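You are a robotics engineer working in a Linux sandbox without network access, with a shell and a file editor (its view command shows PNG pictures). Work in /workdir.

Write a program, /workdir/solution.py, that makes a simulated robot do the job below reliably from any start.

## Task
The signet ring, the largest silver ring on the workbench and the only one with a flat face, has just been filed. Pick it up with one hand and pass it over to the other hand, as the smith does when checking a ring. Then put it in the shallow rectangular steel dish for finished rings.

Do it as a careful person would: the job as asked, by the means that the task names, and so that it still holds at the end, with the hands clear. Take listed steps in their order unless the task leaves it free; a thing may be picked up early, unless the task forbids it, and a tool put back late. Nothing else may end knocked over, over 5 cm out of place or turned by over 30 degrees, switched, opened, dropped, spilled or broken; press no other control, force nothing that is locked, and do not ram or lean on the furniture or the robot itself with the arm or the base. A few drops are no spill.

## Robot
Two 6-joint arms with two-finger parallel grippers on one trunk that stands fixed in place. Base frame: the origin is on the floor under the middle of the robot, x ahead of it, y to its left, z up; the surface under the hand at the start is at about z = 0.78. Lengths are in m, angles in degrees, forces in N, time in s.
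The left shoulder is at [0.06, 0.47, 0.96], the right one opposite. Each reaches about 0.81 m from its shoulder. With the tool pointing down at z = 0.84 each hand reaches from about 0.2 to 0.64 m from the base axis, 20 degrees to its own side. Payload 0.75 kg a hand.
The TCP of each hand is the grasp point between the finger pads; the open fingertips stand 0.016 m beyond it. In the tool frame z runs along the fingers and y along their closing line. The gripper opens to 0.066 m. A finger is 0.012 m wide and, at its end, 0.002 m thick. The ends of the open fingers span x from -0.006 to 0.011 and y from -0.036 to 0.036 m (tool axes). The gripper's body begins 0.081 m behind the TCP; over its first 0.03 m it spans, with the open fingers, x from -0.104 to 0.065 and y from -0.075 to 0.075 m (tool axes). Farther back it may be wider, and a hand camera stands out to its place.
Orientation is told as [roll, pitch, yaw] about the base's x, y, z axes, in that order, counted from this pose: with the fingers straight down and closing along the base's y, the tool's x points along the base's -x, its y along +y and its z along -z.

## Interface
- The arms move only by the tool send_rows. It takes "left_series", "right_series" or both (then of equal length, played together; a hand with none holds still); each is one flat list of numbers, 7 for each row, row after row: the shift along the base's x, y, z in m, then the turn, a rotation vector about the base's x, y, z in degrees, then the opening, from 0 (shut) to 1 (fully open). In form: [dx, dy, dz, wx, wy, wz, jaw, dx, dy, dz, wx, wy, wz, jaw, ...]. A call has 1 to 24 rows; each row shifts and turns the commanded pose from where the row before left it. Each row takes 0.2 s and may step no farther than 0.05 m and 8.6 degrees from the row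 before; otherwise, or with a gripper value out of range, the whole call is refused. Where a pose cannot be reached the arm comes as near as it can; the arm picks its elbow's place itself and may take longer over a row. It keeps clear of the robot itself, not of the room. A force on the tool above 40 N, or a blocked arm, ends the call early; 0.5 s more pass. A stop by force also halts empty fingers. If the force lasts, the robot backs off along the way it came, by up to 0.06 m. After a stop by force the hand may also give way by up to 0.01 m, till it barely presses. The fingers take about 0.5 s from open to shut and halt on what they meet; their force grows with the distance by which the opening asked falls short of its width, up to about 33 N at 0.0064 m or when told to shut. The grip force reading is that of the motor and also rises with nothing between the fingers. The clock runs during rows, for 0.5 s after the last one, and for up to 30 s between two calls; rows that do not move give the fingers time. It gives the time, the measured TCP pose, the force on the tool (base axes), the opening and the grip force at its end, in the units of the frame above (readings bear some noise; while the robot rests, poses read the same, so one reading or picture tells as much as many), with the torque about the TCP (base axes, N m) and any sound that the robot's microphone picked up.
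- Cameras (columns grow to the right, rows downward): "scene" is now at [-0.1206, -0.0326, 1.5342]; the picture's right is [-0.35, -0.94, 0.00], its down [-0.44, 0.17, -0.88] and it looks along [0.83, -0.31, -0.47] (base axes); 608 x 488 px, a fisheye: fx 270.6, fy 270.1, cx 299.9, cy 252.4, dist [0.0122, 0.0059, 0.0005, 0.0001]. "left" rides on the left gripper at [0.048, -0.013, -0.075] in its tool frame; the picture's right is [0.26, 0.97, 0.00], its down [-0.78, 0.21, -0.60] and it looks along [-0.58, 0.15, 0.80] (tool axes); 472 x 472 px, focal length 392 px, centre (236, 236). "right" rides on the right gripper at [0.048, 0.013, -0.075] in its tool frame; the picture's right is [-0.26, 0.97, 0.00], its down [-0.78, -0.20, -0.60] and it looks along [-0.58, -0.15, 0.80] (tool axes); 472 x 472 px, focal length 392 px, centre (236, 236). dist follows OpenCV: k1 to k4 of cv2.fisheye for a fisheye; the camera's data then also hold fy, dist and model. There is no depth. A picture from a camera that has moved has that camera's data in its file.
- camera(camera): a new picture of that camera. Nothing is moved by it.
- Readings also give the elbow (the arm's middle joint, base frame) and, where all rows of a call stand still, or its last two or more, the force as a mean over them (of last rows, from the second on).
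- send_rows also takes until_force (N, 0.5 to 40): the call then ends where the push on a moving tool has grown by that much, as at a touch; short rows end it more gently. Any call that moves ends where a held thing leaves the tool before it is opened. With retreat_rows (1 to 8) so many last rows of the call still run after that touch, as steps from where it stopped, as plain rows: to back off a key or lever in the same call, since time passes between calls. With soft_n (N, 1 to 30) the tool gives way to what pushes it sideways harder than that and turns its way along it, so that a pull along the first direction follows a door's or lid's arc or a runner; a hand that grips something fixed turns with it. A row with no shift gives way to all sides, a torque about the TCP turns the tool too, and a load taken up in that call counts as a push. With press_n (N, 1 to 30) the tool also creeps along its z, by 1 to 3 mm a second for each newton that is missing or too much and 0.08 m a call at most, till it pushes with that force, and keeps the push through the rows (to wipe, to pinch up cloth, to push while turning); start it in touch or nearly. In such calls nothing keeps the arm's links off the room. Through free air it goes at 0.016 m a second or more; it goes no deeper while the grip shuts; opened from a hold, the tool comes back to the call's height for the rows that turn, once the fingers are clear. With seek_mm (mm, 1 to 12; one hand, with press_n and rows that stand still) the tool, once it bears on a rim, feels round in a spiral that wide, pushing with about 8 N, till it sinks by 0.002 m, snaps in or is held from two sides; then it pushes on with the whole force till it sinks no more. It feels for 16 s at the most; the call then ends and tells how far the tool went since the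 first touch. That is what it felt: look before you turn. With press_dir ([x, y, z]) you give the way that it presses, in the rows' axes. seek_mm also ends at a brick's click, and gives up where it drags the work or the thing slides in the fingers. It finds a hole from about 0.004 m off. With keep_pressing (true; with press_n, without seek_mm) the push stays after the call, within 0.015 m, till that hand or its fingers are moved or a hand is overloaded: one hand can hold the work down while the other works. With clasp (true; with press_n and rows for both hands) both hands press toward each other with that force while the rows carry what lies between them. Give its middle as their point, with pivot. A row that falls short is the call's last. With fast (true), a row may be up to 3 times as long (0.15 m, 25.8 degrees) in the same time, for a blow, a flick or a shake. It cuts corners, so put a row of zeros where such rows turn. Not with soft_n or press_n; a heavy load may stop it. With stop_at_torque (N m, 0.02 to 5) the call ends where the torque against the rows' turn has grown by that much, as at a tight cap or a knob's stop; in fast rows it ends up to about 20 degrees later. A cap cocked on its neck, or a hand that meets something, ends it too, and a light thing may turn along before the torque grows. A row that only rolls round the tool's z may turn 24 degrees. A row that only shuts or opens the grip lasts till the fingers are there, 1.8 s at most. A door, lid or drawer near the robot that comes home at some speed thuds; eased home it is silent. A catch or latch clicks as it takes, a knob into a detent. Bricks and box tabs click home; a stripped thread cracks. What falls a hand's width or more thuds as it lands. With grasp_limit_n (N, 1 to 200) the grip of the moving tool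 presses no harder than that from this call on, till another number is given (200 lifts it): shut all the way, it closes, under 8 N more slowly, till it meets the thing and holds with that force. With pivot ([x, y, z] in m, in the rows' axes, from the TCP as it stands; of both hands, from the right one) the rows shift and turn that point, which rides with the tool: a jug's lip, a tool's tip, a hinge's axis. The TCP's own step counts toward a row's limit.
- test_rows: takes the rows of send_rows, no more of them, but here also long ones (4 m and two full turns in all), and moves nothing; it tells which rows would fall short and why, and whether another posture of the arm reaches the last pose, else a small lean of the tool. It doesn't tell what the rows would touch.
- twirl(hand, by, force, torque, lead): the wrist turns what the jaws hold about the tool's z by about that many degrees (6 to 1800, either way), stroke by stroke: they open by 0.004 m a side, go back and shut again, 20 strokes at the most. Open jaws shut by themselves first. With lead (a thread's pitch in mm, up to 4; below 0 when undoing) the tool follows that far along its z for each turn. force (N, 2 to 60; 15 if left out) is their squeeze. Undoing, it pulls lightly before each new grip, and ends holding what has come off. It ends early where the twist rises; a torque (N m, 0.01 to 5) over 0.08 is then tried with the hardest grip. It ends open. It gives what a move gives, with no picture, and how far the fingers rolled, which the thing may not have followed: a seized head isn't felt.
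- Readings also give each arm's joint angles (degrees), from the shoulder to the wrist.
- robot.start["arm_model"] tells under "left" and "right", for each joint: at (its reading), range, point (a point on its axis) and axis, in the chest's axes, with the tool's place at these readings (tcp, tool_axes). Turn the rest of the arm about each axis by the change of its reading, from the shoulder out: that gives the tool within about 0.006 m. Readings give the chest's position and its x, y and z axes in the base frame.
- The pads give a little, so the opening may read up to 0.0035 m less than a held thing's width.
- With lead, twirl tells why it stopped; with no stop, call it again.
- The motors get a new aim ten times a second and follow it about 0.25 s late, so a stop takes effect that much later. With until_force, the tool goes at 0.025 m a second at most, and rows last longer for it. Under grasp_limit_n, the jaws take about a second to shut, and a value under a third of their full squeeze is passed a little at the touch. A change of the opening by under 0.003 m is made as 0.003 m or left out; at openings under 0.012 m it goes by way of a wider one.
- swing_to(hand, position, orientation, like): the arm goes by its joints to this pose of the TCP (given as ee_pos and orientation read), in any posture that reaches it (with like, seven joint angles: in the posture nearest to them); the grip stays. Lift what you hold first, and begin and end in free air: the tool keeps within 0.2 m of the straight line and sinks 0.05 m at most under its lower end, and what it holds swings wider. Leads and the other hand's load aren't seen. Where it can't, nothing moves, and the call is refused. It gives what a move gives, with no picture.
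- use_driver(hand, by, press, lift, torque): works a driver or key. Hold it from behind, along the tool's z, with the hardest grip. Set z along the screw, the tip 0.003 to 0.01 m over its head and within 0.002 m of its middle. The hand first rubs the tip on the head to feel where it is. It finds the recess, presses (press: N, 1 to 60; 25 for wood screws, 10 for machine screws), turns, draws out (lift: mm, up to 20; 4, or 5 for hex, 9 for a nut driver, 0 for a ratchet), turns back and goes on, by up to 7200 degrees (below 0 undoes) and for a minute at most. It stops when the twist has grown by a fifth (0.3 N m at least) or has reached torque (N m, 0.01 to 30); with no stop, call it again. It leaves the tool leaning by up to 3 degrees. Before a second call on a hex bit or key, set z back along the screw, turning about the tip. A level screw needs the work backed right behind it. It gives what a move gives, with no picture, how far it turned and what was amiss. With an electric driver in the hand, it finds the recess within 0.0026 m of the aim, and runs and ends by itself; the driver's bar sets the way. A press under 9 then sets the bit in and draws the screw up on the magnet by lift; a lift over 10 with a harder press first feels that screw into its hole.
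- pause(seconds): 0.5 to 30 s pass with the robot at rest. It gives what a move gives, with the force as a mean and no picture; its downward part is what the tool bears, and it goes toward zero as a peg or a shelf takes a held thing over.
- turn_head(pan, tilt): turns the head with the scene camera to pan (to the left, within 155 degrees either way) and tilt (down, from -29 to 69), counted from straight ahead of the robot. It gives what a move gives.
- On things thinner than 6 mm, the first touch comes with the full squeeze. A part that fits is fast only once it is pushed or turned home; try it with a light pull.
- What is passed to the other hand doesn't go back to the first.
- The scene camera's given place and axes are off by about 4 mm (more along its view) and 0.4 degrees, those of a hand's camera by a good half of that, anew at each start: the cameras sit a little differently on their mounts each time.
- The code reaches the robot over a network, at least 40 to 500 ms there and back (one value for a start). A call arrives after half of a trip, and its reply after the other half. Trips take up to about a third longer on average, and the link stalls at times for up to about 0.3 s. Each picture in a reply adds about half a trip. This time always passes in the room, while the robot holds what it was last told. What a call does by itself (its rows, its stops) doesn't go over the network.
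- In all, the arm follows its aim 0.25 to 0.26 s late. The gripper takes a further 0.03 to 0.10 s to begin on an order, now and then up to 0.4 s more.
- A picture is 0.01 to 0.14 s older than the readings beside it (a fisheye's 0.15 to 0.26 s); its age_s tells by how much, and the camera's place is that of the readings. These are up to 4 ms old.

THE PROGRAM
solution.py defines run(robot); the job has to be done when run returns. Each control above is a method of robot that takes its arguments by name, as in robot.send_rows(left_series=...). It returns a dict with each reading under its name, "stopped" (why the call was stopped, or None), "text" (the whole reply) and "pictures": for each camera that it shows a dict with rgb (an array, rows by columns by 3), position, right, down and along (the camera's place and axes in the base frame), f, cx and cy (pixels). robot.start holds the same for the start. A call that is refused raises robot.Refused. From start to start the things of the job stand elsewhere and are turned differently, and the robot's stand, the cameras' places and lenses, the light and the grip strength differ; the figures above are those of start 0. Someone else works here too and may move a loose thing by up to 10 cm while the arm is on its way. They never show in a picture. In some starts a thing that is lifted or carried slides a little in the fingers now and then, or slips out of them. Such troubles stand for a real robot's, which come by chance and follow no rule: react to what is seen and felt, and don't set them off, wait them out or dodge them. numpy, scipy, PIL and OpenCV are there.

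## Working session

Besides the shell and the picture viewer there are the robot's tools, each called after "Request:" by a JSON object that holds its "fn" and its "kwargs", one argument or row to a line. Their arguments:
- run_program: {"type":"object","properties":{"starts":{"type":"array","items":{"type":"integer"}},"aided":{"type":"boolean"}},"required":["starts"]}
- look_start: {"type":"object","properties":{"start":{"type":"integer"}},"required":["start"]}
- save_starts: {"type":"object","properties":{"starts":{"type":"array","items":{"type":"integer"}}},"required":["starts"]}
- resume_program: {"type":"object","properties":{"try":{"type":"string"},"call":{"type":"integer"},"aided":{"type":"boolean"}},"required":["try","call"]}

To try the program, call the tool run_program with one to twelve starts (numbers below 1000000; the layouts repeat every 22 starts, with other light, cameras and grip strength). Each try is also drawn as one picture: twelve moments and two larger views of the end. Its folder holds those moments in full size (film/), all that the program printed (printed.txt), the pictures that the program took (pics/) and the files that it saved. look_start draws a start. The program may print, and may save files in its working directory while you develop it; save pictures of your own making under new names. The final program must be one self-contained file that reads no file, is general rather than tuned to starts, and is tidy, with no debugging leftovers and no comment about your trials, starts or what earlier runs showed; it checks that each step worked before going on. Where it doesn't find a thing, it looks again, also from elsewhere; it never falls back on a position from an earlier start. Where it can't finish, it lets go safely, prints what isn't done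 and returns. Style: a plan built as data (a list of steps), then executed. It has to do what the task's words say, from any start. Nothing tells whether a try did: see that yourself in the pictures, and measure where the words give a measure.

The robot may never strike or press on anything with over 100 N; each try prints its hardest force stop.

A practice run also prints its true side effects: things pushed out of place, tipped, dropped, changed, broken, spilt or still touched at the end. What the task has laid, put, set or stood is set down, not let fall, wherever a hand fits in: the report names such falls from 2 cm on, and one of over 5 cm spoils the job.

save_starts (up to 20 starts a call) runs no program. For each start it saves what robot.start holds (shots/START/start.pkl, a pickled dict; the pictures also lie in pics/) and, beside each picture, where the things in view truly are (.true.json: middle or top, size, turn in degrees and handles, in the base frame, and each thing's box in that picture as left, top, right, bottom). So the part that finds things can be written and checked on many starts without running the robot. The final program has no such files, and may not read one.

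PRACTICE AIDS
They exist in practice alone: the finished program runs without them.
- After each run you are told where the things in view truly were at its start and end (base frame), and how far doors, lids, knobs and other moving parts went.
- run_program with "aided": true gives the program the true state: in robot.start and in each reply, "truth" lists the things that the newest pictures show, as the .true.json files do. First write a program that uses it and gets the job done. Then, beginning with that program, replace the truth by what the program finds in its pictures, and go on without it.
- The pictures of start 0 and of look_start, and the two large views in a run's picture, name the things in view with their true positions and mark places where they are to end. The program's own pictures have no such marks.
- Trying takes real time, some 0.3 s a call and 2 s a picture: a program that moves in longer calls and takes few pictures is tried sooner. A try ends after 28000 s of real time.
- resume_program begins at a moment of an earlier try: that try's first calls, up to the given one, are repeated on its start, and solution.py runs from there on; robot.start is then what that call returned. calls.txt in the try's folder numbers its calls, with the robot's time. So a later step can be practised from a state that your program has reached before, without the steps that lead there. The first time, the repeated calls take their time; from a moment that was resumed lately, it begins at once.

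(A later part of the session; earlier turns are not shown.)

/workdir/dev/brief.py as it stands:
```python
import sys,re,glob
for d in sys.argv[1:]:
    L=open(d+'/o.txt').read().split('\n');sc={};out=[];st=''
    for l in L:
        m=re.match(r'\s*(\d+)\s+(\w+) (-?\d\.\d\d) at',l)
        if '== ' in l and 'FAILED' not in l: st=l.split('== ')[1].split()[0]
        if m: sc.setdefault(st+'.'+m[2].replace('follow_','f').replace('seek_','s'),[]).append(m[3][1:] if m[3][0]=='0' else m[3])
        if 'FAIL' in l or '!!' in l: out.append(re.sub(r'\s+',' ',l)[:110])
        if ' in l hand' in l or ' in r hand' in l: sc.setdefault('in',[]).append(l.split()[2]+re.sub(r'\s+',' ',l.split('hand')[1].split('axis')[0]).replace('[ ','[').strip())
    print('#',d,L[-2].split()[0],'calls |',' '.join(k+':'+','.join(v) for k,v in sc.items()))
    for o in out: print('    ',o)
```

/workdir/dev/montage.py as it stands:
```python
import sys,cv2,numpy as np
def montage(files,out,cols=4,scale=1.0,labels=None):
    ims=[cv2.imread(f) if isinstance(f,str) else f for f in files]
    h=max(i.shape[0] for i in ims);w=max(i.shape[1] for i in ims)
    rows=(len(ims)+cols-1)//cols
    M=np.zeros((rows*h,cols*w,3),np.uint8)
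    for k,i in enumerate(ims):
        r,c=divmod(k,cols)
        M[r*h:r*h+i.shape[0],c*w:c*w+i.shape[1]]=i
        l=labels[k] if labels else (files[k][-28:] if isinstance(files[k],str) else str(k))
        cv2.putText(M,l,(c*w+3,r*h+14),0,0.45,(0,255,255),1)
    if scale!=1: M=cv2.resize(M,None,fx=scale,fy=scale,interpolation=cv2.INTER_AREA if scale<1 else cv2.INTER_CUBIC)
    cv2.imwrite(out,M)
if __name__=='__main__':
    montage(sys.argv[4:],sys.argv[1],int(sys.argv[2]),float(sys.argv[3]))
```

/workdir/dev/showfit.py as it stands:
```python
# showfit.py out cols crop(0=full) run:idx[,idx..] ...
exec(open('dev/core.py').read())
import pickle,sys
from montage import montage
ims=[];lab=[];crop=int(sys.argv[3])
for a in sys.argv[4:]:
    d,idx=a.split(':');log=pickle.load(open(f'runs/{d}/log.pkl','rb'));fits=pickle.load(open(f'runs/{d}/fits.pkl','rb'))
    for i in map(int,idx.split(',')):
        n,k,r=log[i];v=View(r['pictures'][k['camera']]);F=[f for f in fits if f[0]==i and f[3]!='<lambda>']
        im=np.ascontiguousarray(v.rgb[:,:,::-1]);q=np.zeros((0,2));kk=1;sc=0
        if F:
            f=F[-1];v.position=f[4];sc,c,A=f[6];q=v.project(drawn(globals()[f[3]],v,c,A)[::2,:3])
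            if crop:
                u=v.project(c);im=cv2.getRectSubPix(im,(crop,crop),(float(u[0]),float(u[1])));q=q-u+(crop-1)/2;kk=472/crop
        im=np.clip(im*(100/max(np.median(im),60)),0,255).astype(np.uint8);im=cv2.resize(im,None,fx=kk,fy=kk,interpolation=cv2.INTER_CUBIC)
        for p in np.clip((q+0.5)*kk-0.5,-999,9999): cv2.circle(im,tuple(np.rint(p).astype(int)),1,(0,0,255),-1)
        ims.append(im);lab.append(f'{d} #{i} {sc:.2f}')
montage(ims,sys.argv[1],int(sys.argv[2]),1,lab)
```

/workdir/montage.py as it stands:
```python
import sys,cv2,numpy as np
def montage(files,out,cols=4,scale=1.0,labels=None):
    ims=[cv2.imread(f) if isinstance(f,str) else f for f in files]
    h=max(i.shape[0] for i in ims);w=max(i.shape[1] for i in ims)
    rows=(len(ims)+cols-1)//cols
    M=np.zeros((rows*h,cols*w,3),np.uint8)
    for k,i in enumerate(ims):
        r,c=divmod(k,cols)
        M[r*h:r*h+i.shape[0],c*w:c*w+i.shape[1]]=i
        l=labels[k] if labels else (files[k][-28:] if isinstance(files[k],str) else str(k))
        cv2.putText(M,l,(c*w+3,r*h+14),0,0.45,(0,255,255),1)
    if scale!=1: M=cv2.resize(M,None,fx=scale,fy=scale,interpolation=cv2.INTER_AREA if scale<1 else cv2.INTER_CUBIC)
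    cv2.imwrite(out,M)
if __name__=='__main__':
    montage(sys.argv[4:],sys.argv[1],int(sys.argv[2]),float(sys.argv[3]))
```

Request:
{"fn": "run_program", "kwargs": {
  "starts": [0,2,3,4,5,7,8,9],
  "aided": true
}}

```text
start 0: the program ran to its end; ended at 119 s after 81 calls; force stops 0; side effects: none; picture: runs/013_start0/film.png
truly, at the start (base frame, m): polished signet ring middle [0.434, 0.013, 0.786], turned 43.0 degrees; steel dish middle [0.629, -0.062, 0.789], turned -173.0 degrees
truly, at the end (base frame, m): polished signet ring middle [0.631, -0.062, 0.79], turned 36.0 degrees; steel dish middle [0.629, -0.062, 0.789], turned -173.0 degrees; white rinse bowl middle [0.625, 0.505, 0.805], turned 90.0 degrees; polishing mop middle [0.73, -0.483, 0.888], turned to -0.0 degrees (shut 0.0, open 360.0); scale middle [0.725, 0.36, 0.789], turned 90.0 degrees; bench polisher middle [0.73, -0.62, 0.859], turned 90.0 degrees; bath lid middle [0.781, 0.59, 0.908], turned to -0.0 degrees (shut 0.0, open 105.0); fine emery stick middle [0.796, -0.4, 0.783], turned 91.0 degrees; ultrasonic bath middle [0.78, 0.59, 0.842], turned 90.0 degrees; pink plastic bowl middle [0.745, -0.185, 0.8], turned 90.0 degrees; borax cake middle [0.745, -0.185, 0.794], turned 90.0 degrees
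truly, parts that move: bath lid turns from 0 (shut) to 105 (open) degrees: -0 at the start, -0 to -0 on the way, -0 at the end; scale tare button slides from 0 (shut) to 2 (open) mm: -0 at the start, -0 to -0 on the way, -0 at the end; polishing mop turns from 0 (shut) to 360 (open) degrees: -0 at the start, -0 to -0 on the way, -0 at the end; flat-nose pliers handle turns from 0 (shut) to 28 (open) degrees: 0 at the start, 0 to 0 on the way, 0 at the end; round-nose pliers handle turns from 0 (shut) to 28 (open) degrees: 0 at the start, 0 to 0 on the way, 0 at the end
Could not pick up the ring; going back to 'pick up the ring'.
The ring has been passed over and lies in the dish.

start 2: the program ran to its end; ended at 92 s after 63 calls; force stops 0; side effects: none; picture: runs/013_start2/film.png
truly, at the start (base frame, m): polished signet ring middle [0.487, -0.036, 0.786], turned 150.0 degrees; steel dish middle [0.607, -0.231, 0.789], turned -13.0 degrees
truly, at the end (base frame, m): polished signet ring middle [0.609, -0.231, 0.79], turned -83.0 degrees; steel dish middle [0.607, -0.231, 0.789], turned -13.0 degrees; white rinse bowl middle [0.625, 0.455, 0.805], turned 90.0 degrees; polishing mop middle [0.73, -0.533, 0.888], turned to -0.0 degrees (shut 0.0, open 360.0); scale middle [0.725, 0.31, 0.789], turned 90.0 degrees; bath lid middle [0.781, 0.54, 0.908], turned to -0.0 degrees (shut 0.0, open 105.0); pink plastic bowl middle [0.745, -0.235, 0.8], turned 90.0 degrees; borax cake middle [0.745, -0.235, 0.794], turned 90.0 degrees; ultrasonic bath middle [0.78, 0.54, 0.842], turned 90.0 degrees; fine emery stick middle [0.796, -0.45, 0.783], turned 91.0 degrees; bench polisher middle [0.73, -0.67, 0.859], turned 90.0 degrees
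truly, parts that move: bath lid turns from 0 (shut) to 105 (open) degrees: -0 at the start, -0 to -0 on the way, -0 at the end; scale tare button slides from 0 (shut) to 2 (open) mm: -0 at the start, -0 to -0 on the way, -0 at the end; polishing mop turns from 0 (shut) to 360 (open) degrees: -0 at the start, -0 to -0 on the way, -0 at the end; flat-nose pliers handle turns from 0 (shut) to 28 (open) degrees: 0 at the start, 0 to 0 on the way, 0 at the end
The ring has been passed over and lies in the dish.

start 3: the program ran to its end; ended at 118 s after 80 calls; force stops 0; side effects: none; picture: runs/013_start3/film.png
truly, at the start (base frame, m): steel dish middle [0.594, -0.172, 0.789], turned 30.0 degrees; polishing mop middle [0.73, -0.533, 0.888], turned to -0.0 degrees (shut 0.0, open 360.0); pink plastic bowl middle [0.745, -0.235, 0.8], turned 90.0 degrees; borax cake middle [0.745, -0.235, 0.794], turned 90.0 degrees; fine emery stick middle [0.796, -0.449, 0.783], turned 91.0 degrees; bench polisher middle [0.73, -0.67, 0.859], turned 90.0 degrees
truly, at the end (base frame, m): polished signet ring middle [0.599, -0.172, 0.79], turned -140.0 degrees; steel dish middle [0.594, -0.172, 0.789], turned 30.0 degrees; white rinse bowl middle [0.625, 0.455, 0.805], turned 90.0 degrees; polishing mop middle [0.73, -0.533, 0.888], turned to -0.0 degrees (shut 0.0, open 360.0); scale middle [0.725, 0.31, 0.789], turned 90.0 degrees; bath lid middle [0.781, 0.54, 0.908], turned to -0.0 degrees (shut 0.0, open 105.0); pink plastic bowl middle [0.745, -0.235, 0.8], turned 90.0 degrees; borax cake middle [0.745, -0.235, 0.794], turned 90.0 degrees; ultrasonic bath middle [0.78, 0.54, 0.842], turned 90.0 degrees; fine emery stick middle [0.796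, -0.449, 0.783], turned 91.0 degrees; bench polisher middle [0.73, -0.67, 0.859], turned 90.0 degrees
truly, parts that move: polishing mop turns from 0 (shut) to 360 (open) degrees: -0 at the start, -0 to -0 on the way, -0 at the end; bath lid turns from 0 (shut) to 105 (open) degrees: -0 at the start, -0 to -0 on the way, -0 at the end; scale tare button slides from 0 (shut) to 2 (open) mm: -0 at the start, -0 to -0 on the way, -0 at the end; flat-nose pliers handle turns from 0 (shut) to 28 (open) degrees: 0 at the start, 0 to 0 on the way, 0 at the end
The ring has been passed over and lies in the dish.

start 4: the program ran to its end; ended at 103 s after 65 calls; force stops 0; side effects: none; picture: runs/013_start4/film.png
truly, at the start (base frame, m): steel dish middle [0.636, -0.081, 0.789], turned -2.0 degrees; ultrasonic bath plug middle [0.68, 0.838, 0.885], turned 0.0 degrees
truly, at the end (base frame, m): polished signet ring middle [0.642, -0.08, 0.79], turned -55.0 degrees; steel dish middle [0.637, -0.081, 0.789], turned -2.0 degrees; white rinse bowl middle [0.675, 0.605, 0.805], turned 90.0 degrees; polishing mop middle [0.78, -0.383, 0.888], turned to -0.0 degrees (shut 0.0, open 360.0); bench polisher middle [0.78, -0.52, 0.859], turned 90.0 degrees; scale middle [0.775, 0.46, 0.789], turned 90.0 degrees; bench polisher plug middle [0.68, -0.738, 0.885], turned -180.0 degrees; bench polisher cord middle [0.707, -0.674, 0.796]
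truly, parts that move: polishing mop turns from 0 (shut) to 360 (open) degrees: -0 at the start, -0 to -0 on the way, -0 at the end; round-nose pliers handle turns from 0 (shut) to 28 (open) degrees: 0 at the start, 0 to 0 on the way, 0 at the end; flat-nose pliers handle turns from 0 (shut) to 28 (open) degrees: 0 at the start, 0 to 0 on the way, 0 at the end; tweezers arm turns from 0 (shut) to 4 (open) degrees: 0 at the start, 0 to 0 on the way, 0 at the end
The ring has been passed over and lies in the dish.

start 5: the program ran to its end; ended at 103 s after 72 calls; force stops 0; side effects: none; picture: runs/013_start5/film.png
truly, at the start (base frame, m): polished signet ring middle [0.637, 0.132, 0.786], turned 95.0 degrees; steel dish middle [0.597, -0.061, 0.789], turned 119.0 degrees; square needle file middle [0.761, 0.204, 0.783], turned 88.0 degrees; round needle file middle [0.783, 0.196, 0.783], turned 91.0 degrees
truly, at the end (base frame, m): polished signet ring middle [0.599, -0.062, 0.79], turned 24.0 degrees; steel dish middle [0.599, -0.062, 0.789], turned 119.0 degrees; polishing mop middle [0.73, -0.333, 0.888], turned to -0.0 degrees (shut 0.0, open 360.0); bench polisher middle [0.73, -0.47, 0.859], turned 90.0 degrees; bench polisher cord middle [0.657, -0.624, 0.796]; scale middle [0.725, 0.51, 0.789], turned 90.0 degrees
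truly, parts that move: round-nose pliers handle turns from 0 (shut) to 28 (open) degrees: 0 at the start, 0 to 0 on the way, 0 at the end; polishing mop turns from 0 (shut) to 360 (open) degrees: -0 at the start, -0 to -0 on the way, -0 at the end; flat-nose pliers handle turns from 0 (shut) to 28 (open) degrees: 0 at the start, 0 to 0 on the way, 0 at the end; tweezers arm turns from 0 (shut) to 4 (open) degrees: 0 at the start, 0 to 0 on the way, 0 at the end
The ring has been passed over and lies in the dish.

start 7: the program ran to its end; ended at 156 s after 85 calls; force stops 0; side effects: none; picture: runs/013_start7/film.png
truly, at the start (base frame, m): polished signet ring middle [0.488, 0.121, 0.786], turned 62.0 degrees; steel dish middle [0.585, -0.03, 0.789], turned -132.0 degrees; white rinse bowl middle [0.625, 0.455, 0.805], turned 90.0 degrees
truly, at the end (base frame, m): polished signet ring middle [0.588, -0.03, 0.79], turned 38.0 degrees; steel dish middle [0.585, -0.03, 0.789], turned -132.0 degrees; white rinse bowl middle [0.625, 0.455, 0.805], turned 90.0 degrees; polishing mop middle [0.73, -0.533, 0.888], turned to -0.0 degrees (shut 0.0, open 360.0); scale middle [0.725, 0.31, 0.789], turned 90.0 degrees; bath lid middle [0.781, 0.54, 0.908], turned to -0.0 degrees (shut 0.0, open 105.0); pink plastic bowl middle [0.745, -0.235, 0.8], turned 90.0 degrees; borax cake middle [0.745, -0.235, 0.794], turned 90.0 degrees; ultrasonic bath middle [0.78, 0.54, 0.842], turned 90.0 degrees; fine emery stick middle [0.796, -0.45, 0.783], turned 91.0 degrees; bench polisher middle [0.73, -0.67, 0.859], turned 90.0 degrees
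truly, parts that move: bath lid turns from 0 (shut) to 105 (open) degrees: -0 at the start, -0 to -0 on the way, -0 at the end; scale tare button slides from 0 (shut) to 2 (open) mm: -0 at the start, -0 to -0 on the way, -0 at the end; polishing mop turns from 0 (shut) to 360 (open) degrees: -0 at the start, -0 to -0 on the way, -0 at the end; round-nose pliers handle turns from 0 (shut) to 28 (open) degrees: 0 at the start, 0 to 0 on the way, 0 at the end; flat-nose pliers handle turns from 0 (shut) to 28 (open) degrees: 0 at the start, 0 to 0 on the way, 0 at the end; tweezers arm turns from 0 (shut) to 4 (open) degrees: 0 at the start, 0 to 0 on the way, 0 at the end
Could not pick up the ring; going back to 'pick up the ring'.
The ring has been passed over and lies in the dish.

start 8: the program ran to its end; ended at 145 s after 92 calls; force stops 0; side effects: none; picture: runs/013_start8/film.png
truly, at the start (base frame, m): polished signet ring middle [0.552, 0.1, 0.786], turned 65.0 degrees; steel dish middle [0.607, -0.175, 0.789], turned -109.0 degrees
truly, at the end (base frame, m): polished signet ring middle [0.608, -0.174, 0.79], turned 25.0 degrees; steel dish middle [0.607, -0.175, 0.789], turned -109.0 degrees; white rinse bowl middle [0.625, 0.555, 0.805], turned 90.0 degrees; polishing mop middle [0.73, -0.433, 0.888], turned to -0.0 degrees (shut 0.0, open 360.0); scale middle [0.725, 0.41, 0.789], turned 90.0 degrees; bench polisher middle [0.73, -0.57, 0.859], turned 90.0 degrees; fine emery stick middle [0.796, -0.35, 0.783], turned 91.0 degrees; bench polisher cord middle [0.657, -0.724, 0.796]; bench polisher plug middle [0.63, -0.788, 0.885], turned -180.0 degrees; bath lid middle [0.781, 0.64, 0.908], turned to -0.0 degrees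 (shut 0.0, open 105.0)
truly, parts that move: round-nose pliers handle turns from 0 (shut) to 28 (open) degrees: 0 at the start, 0 to 0 on the way, 0 at the end; scale tare button slides from 0 (shut) to 2 (open) mm: -0 at the start, -0 to -0 on the way, -0 at the end; polishing mop turns from 0 (shut) to 360 (open) degrees: -0 at the start, -0 to -0 on the way, -0 at the end; flat-nose pliers handle turns from 0 (shut) to 28 (open) degrees: 0 at the start, 0 to 0 on the way, 0 at the end; tweezers arm turns from 0 (shut) to 4 (open) degrees: 0 at the start, 0 to 0 on the way, 0 at the end; bath lid turns from 0 (shut) to 105 (open) degrees: -0 at the start, -0 to -0 on the way, -0 at the end
Could not take it with the other hand; going back to 'pick up the ring'.
The ring has been passed over and lies in the dish.

start 9: the program ran to its end; ended at 143 s after 76 calls; force stops 0; side effects: none; picture: runs/013_start9/film.png
truly, at the start (base frame, m): polished signet ring middle [0.529, 0.1, 0.786], turned -97.0 degrees; steel dish middle [0.587, -0.205, 0.789], turned 21.0 degrees
truly, at the end (base frame, m): polished signet ring middle [0.59, -0.2, 0.79], turned -175.0 degrees; steel dish middle [0.587, -0.2, 0.789], turned 21.0 degrees; white rinse bowl middle [0.625, 0.455, 0.805], turned 90.0 degrees; polishing mop middle [0.73, -0.533, 0.888], turned to -0.0 degrees (shut 0.0, open 360.0); scale middle [0.725, 0.31, 0.789], turned 90.0 degrees; bath lid middle [0.781, 0.54, 0.908], turned to -0.0 degrees (shut 0.0, open 105.0); pink plastic bowl middle [0.745, -0.235, 0.8], turned 90.0 degrees; borax cake middle [0.745, -0.235, 0.794], turned 90.0 degrees; ultrasonic bath middle [0.78, 0.54, 0.842], turned 90.0 degrees; fine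 emery stick middle [0.796, -0.45, 0.783], turned 91.0 degrees; bench polisher middle [0.73, -0.67, 0.859], turned 90.0 degrees
truly, parts that move: bath lid turns from 0 (shut) to 105 (open) degrees: -0 at the start, -0 to -0 on the way, -0 at the end; scale tare button slides from 0 (shut) to 2 (open) mm: -0 at the start, -0 to -0 on the way, -0 at the end; polishing mop turns from 0 (shut) to 360 (open) degrees: -0 at the start, -0 to -0 on the way, -0 at the end; round-nose pliers handle turns from 0 (shut) to 28 (open) degrees: 0 at the start, 0 to 0 on the way, 0 at the end; flat-nose pliers handle turns from 0 (shut) to 28 (open) degrees: 0 at the start, 0 to 0 on the way, 0 at the end; tweezers arm turns from 0 (shut) to 4 (open) degrees: 0 at the start, 0 to 0 on the way, 0 at the end
Could not pick up the ring; going back to 'pick up the ring'.
The ring has been passed over and lies in the dish.
```

```bash
cd /workdir && python dev/brief.py runs/013_*
```

```text
# runs/013_start0 81 calls | get.calibrate:.83,.84 find.sdish:.60 find.fdish:.60 pick.sring:.57,.56 pick.fring:.58,.02,.56,.49,.43,.46,.54,.33 in:l[1. 0.1 -2. ],l[-1.8 -0.4 -0.3],l[-1.4 -0.9 -1.3],r[-0.2 -0.5 -2.6],r[0.9 -0.1 -0.8],r[0.8 0. -0.7],r[0.7 -0.1 -0.4] hold.fring:.42 take.sheld_ring:.65 take.fring:.65,.51,.50,.47,.45,.47,.43 let.fring:.35 set.fring:.41,.52 set.sdish:.44 set.fdish:.44,.39,.31 see.fdish:.56 see.sring:.89 see.fring:.89
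      16 == FAILED pick up the ring
# runs/013_start2 63 calls | get.calibrate:.74,.77 find.sdish:.80 find.fdish:.80 pick.sring:.64 pick.fring:.64,.70,.60,.54,.43 in:l[0.8 0.5 0.4],l[-1.7 0.6 3.4],l[-0.2 0.2 0.1],r[-0.6 1.2 -2.1],r[-1.4 0.4 2.1],r[-0.6 1.5 -0.7],r[0. 1.5 -1.5] hold.fring:.43 take.sheld_ring:.61 take.fring:.61,.60,.54,.44 let.fring:.38 set.fring:.53,.41 set.sdish:.56 set.fdish:.56,.33,.43,.34,.33 see.fdish:.72 see.sring:.69 see.fring:.69
# runs/013_start3 80 calls | get.calibrate:.86,.95 find.sdish:.84 find.fdish:.84 pick.sring:.56 pick.fring:.56,.50,.48,.47,.59,.59,.43 in:l[2. 1.5 -2.9],l[2.3 1.7 -3.5],l[2. 1.2 -3.1],r[-0.9 0.8 -2. ],r[0.7 -0.1 -0.6],r[0.2 -0.2 2.2],r[1.2 0.1 -0.4] hold.fring:.60 take.sheld_ring:.82 take.fring:.82,.68,.69,.64,.64,.58,.54 let.fring:.45 set.fring:.49,.62 set.sdish:.74 set.fdish:.74,.45,.52,.46,.55,.43 see.fdish:.84 see.sring:.69 see.fring:.69
# runs/013_start4 65 calls | get.calibrate:.74,.92 find.sdish:.60 find.fdish:.60 pick.sring:.58 pick.fring:.58,.44,.47,.42,.43,.44 in:l[1.6 -0.1 -1.5],l[-0.3 -0.1 0.2],l[-2.9 0.5 6.1],r[-0.7 0.8 -1.9],r[-0.5 0.3 -0.8],r[-0.7 0.7 -0.8],r[3.2 0.5 -1.6] hold.fring:.55 take.sheld_ring:.69 take.fring:.69,.66,.59,.57 let.fring:.39 set.fring:.51,.47 set.sdish:.55 set.fdish:.55,.53,.41 see.fdish:.55 see.sring:1.04 see.fring:1.04
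# runs/013_start5 72 calls | get.calibrate:.74,.98 find.sdish:.80 find.fdish:.80 pick.sring:.38 pick.fring:.38,.35,.44,.55,.28 in:l[1.7 -0.7 -1.2],l[0.3 -1.6 -0.5],r[0.9 1.8 -2.2],r[1.2 0. -4.7],r[0.8 0.1 -4.3],r[0.5 0. -3.4] hold.fring:.65 take.sheld_ring:.79 take.fring:.80,.72,.66,.57,.54,.59 let.fring:.49 set.fring:.49,.64 set.sdish:.69 set.fdish:.69,.60,.41 see.fdish:.81 see.sring:.75 see.fring:.75
# runs/013_start7 85 calls | get.calibrate:.79,.83 find.sdish:.86 find.fdish:.86 pick.sring:.61,.65 pick.fring:.61,.03,.65,.57,.55,.48,.49,.41 in:l[-0.6 -1.2 -0.8],l[-5.5 -0.2 3.2],l[-4.5 -0.6 0.7],r[-1.6 -0.4 -2.5],r[0.3 0.1 -2.9],r[1.3 0. -2.4] hold.fring:.46 take.sheld_ring:.64 take.fring:.66,.45,.45,.42,.42,.40,.39 let.fring:.27 set.fring:.35,.45 set.sdish:.67 set.fdish:.67,.57,.35 see.fdish:.81 see.sring:.72 see.fring:.72
      16 == FAILED pick up the ring
# runs/013_start8 92 calls | get.calibrate:.97,.89 find.sdish:.74 find.fdish:.74 pick.sring:.52 pick.fring:.52,.48,.44,.72,.77,.84,.36 in:l[2.1 0. -1.3],l[-0.5 -0.4 1.4],l[0. -0.5 -0.2],l[0.5 -0.4 -0.8],r[-0.2 -0.1 -2.6],r[0.6 0.4 -1.3],r[0.6 0.3 -1.3],r[0.5 0.1 -0.8] hold.fring:.58,.50 take.sheld_ring:.66,.63 take.fring:.66,.37,.39,.39,.38,.28,.63,.53,.52,.49,.51,.49,.49 let.fring:.34 set.fring:.51,.47 set.sdish:.58 set.fdish:.59,.52,.32 see.fdish:.70 see.sring:.65 see.fring:.66
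      51 == FAILED take it with the other hand
# runs/013_start9 76 calls | get.calibrate:.78,1.05 find.sdish:.80 find.fdish:.80 pick.sring:.39,.49 pick.fring:.39,.38,.14,.49,.38,.33,.37,.29 in:l[2.2 1.1 -2.3],l[-0.8 1.6 2.4],r[0.4 -0.7 -5.8],r[2.2 -2.9 -6.9],r[1.1 -0.4 -6.5],r[0.8 -0.5 -5.7] hold.fring:.36 take.sheld_ring:.62 take.fring:.62,.54,.54,.53 let.fring:.35 set.fring:.42,.45 set.sdish:.58 set.fdish:.58,.46,.38,.45,.43,.44 see.fdish:.76 see.sring:.76 see.fring:.76
      17 == FAILED pick up the ring
```

```bash
cd /workdir && python - <<'EOF' > /tmp/args
import pickle,glob
o=[]
for d in sorted(glob.glob('runs/013*')):
    for f in pickle.load(open(d+'/fits.pkl','rb')):
        if f[2]=='follow_ring' and 0.2<f[6][0]<0.385: o.append(f"{d[5:]}:{f[0]}")
o=list(dict.fromkeys(o))
print(' '.join(o[:14]+['013_start4:'+str([f[0] for f in pickle.load(open('runs/013_start4/fits.pkl','rb')) if f[1].startswith('hold')][0]),'013_start2:'+str([f[0] for f in pickle.load(open('runs/013_start2/fits.pkl','rb')) if f[1].startswith('let')][0])]))
EOF
python dev/showfit.py viz/a.png 4 170 $(cat /tmp/args)
```

```text
(no output)
```

View /workdir/viz/a.png

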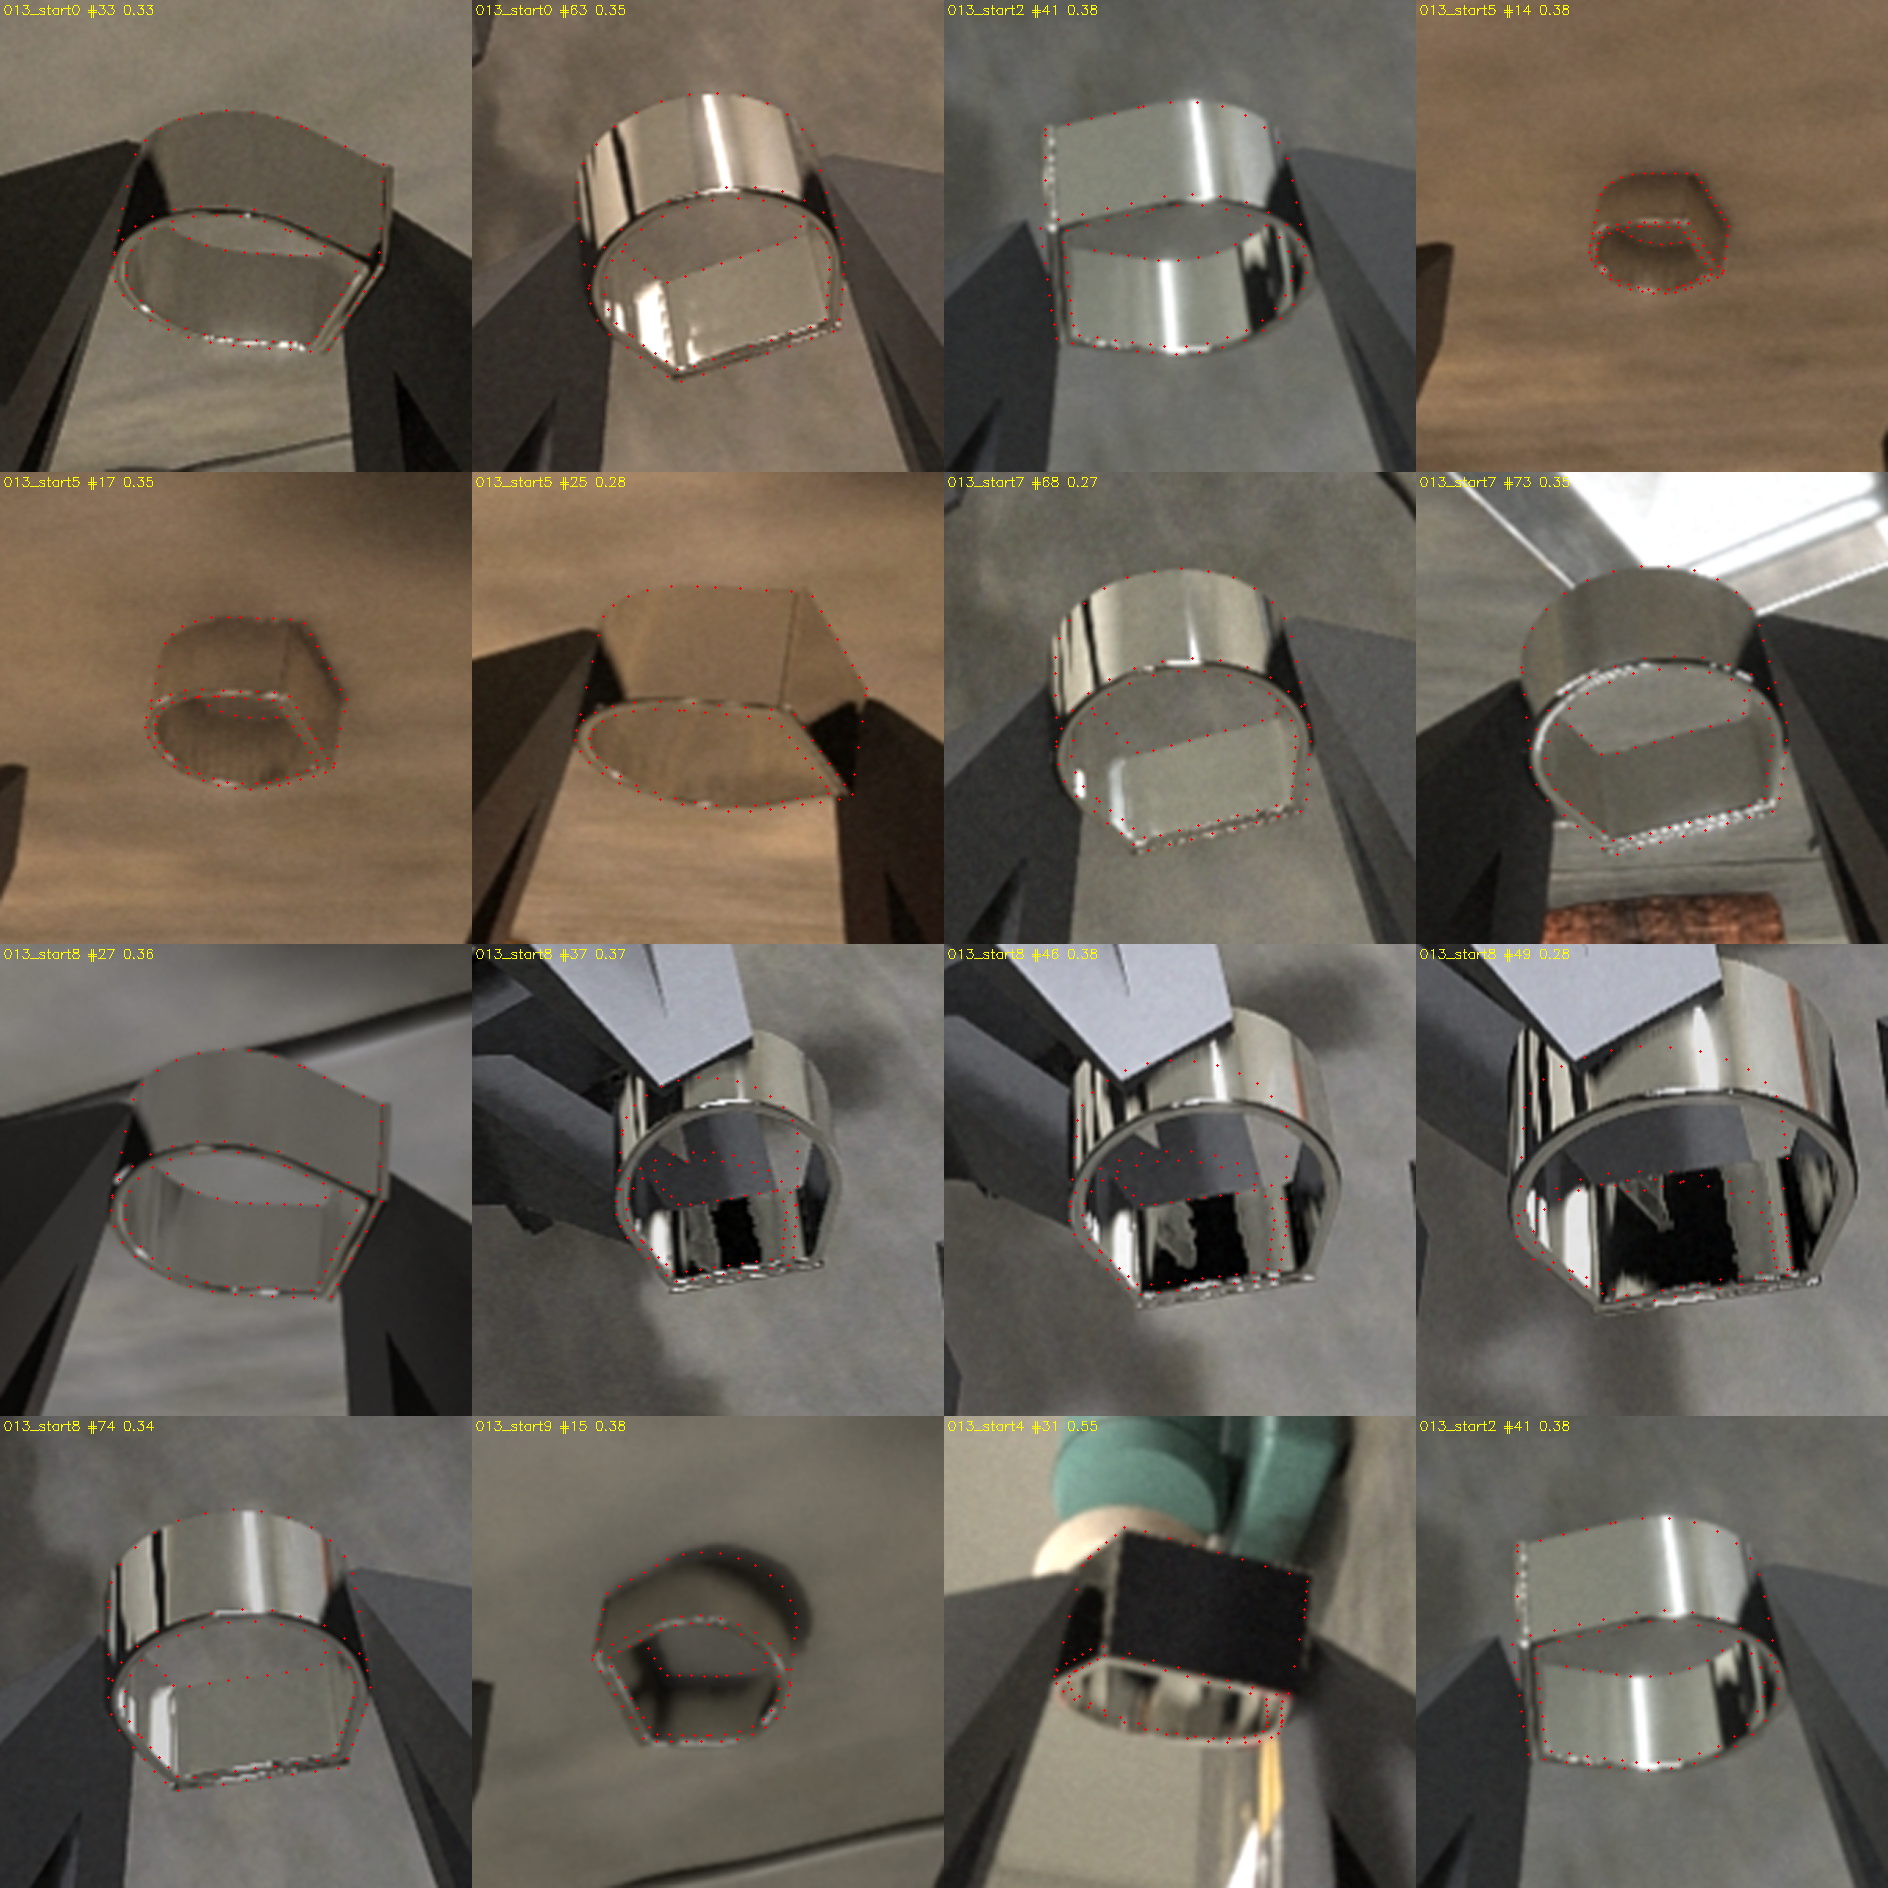

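```bash
cd /workdir && sed 's/  */ /g' runs/013_start8/o.txt | awk '$1>=30 && $1<=60' | cut -c1-150; python dev/showfit.py viz/a.png 4 0 013_start8:34,37,49,58
```

```text
 30 follow_ring 0.58 at [468.3 -1.5 921.1] moved [-0.9 1.5 0.2] axis [13. 55.8 -0.2] true [0.453, -0.011, 0.914] tilt 90
 30 in l hand [ 0. -0.5 -0.2] axis [-23.6 0.1 -52.2]
 30 == take it with the other hand
 32 move r to [450.1 -79.2 974.8] err [ -3.1 -2.1 -17.9] w 44.0
 33 move r to [450.1 -79.2 974.8] err [ 1.8 1.3 -0.7] w 44.0
 34 seek_held_ring 0.66 at [444.4 9.7 890.5] moved [-23.9 11.2 -30.6] axis [18. 54.4 -0.4] true [0.454, -0.011, 0.915] tilt 90
 34 follow_ring 0.66 at [444.5 8.1 892. ] moved [ 0. -1.5 1.5] axis [18.2 54.3 -0.6] true [0.454, -0.011, 0.915] tilt 90
 35 move r to [435.2 -31.3 916.4] err [ 0.6 -3.1 2. ] w 44.0
 36 move r to [435.2 -31.3 916.4] err [ 1.3 -0.8 -1.2] w 44.0
 37 follow_ring 0.37 at [447.2 10.4 893.8] moved [2.8 2.2 1.8] axis [23.1 52.1 6.1] true [0.455, -0.011, 0.914] tilt 90
 38 move r to [442.7 -9.1 903. ] err [-0.1 1.9 -0.7] w 44.0
 39 move r to [442.7 -9.1 903. ] err [-1.2 0.3 -2.3] w 44.0
 40 move r to [442.7 -9.1 903. ] err [ 0.2 -0.4 -1.6] w 44.0
 41 follow_ring 0.39 at [446.5 5.2 896.8] moved [-0.8 -5.1 3. ] axis [20. 53.4 5.6] true [0.455, -0.011, 0.914] tilt 90
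 42 move r to [442. -14.2 906. ] err [ 0.4 -0.8 0.4] w 44.0
 43 follow_ring 0.39 at [446.7 7.6 894.9] moved [ 0.2 2.3 -1.9] axis [20.3 53.4 4.5] true [0.455, -0.011, 0.914] tilt 90
 44 move r to [442.2 -11.9 904.2] err [0.3 0.2 3.2] w 44.0
 45 move r to [442.2 -11.9 904.2] err [0.1 0.2 0.9] w 44.0
 46 follow_ring 0.38 at [446.9 6.3 895.5] moved [ 0.2 -1.2 0.6] axis [22. 52.7 4.3] true [0.455, -0.011, 0.913] tilt 90
 47 move r to [447.5 9. 894.2] err [-0.8 -1. -2.6] w 44.0
 48 move r to [447.5 9. 894.2] err [ 0.7 1. -0.2] w 44.0
 49 follow_ring 0.28 at [446.3 2.9 894.8] moved [-0.6 -3.4 -0.7] axis [20.6 53.1 6.4] true [0.455, -0.011, 0.913] tilt 90
 50 grip r 0.044 -> 44.0
 51 move r to [429.9 -69.1 932.2] err [ 0.7 -0.4 0.8] w 44.0
 51 == FAILED take it with the other hand
 51 == pick up the ring
 51 == hold the ring out
 52 move l to [470. 0. 920.] err [ 2.3 1.6 -2.9] w 22.7
 53 follow_ring 0.50 at [471.7 2.5 917.3] moved [-0.6 0.5 -0.1] axis [11.1 56.2 -0.6] true [0.457, -0.008, 0.911] tilt 90
 53 in l hand [ 0.5 -0.4 -0.8] axis [-23.2 0.6 -52.4]
 53 == take it with the other hand
 54 move r to [456.3 -75.8 971. ] err [-2.4 2.3 0.3] w 44.0
 55 seek_held_ring 0.63 at [447.9 2.2 898. ] moved [-23.8 -0.3 -19.2] axis [10.7 56.3 -0.6] true [0.457, -0.008, 0.911] tilt 90
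 55 follow_ring 0.63 at [448. 2. 898.2] moved [ 0.1 -0.2 0.2] axis [10.9 56.3 -0.6] true [0.457, -0.008, 0.911] tilt 90
 56 move r to [440.2 -37.8 922.6] err [ 0.7 -1.4 -1.4] w 44.0
 57 follow_ring 0.53 at [448.9 -6.1 910.2] moved [ 1. -8.1 11.9] axis [14.9 55.3 -0.1] true [0.457, -0.008, 0.912] tilt 90
 58 move r to [441.1 -45.8 934.6] err [ 0.5 0.4 -0.5] w 44.0
 59 follow_ring 0.52 at [449.3 -5.2 909.5] moved [ 0.4 1. -0.7] axis [15.3 55.2 -0.6] true [0.457, -0.008, 0.913] tilt 90
 60 move r to [445.5 -24.7 918.8] err [ 0.4 -1.3 1.2] w 44.0Traceback (most recent call last):
  File "/workdir/dev/showfit.py", line 9, in <module>
    n,k,r=log[i];v=View(r['pictures'][k['camera']]);F=[f for f in fits if f[0]==i and f[3]!='<lambda>']
                                      ~^^^^^^^^^^
KeyError: 'camera'
```

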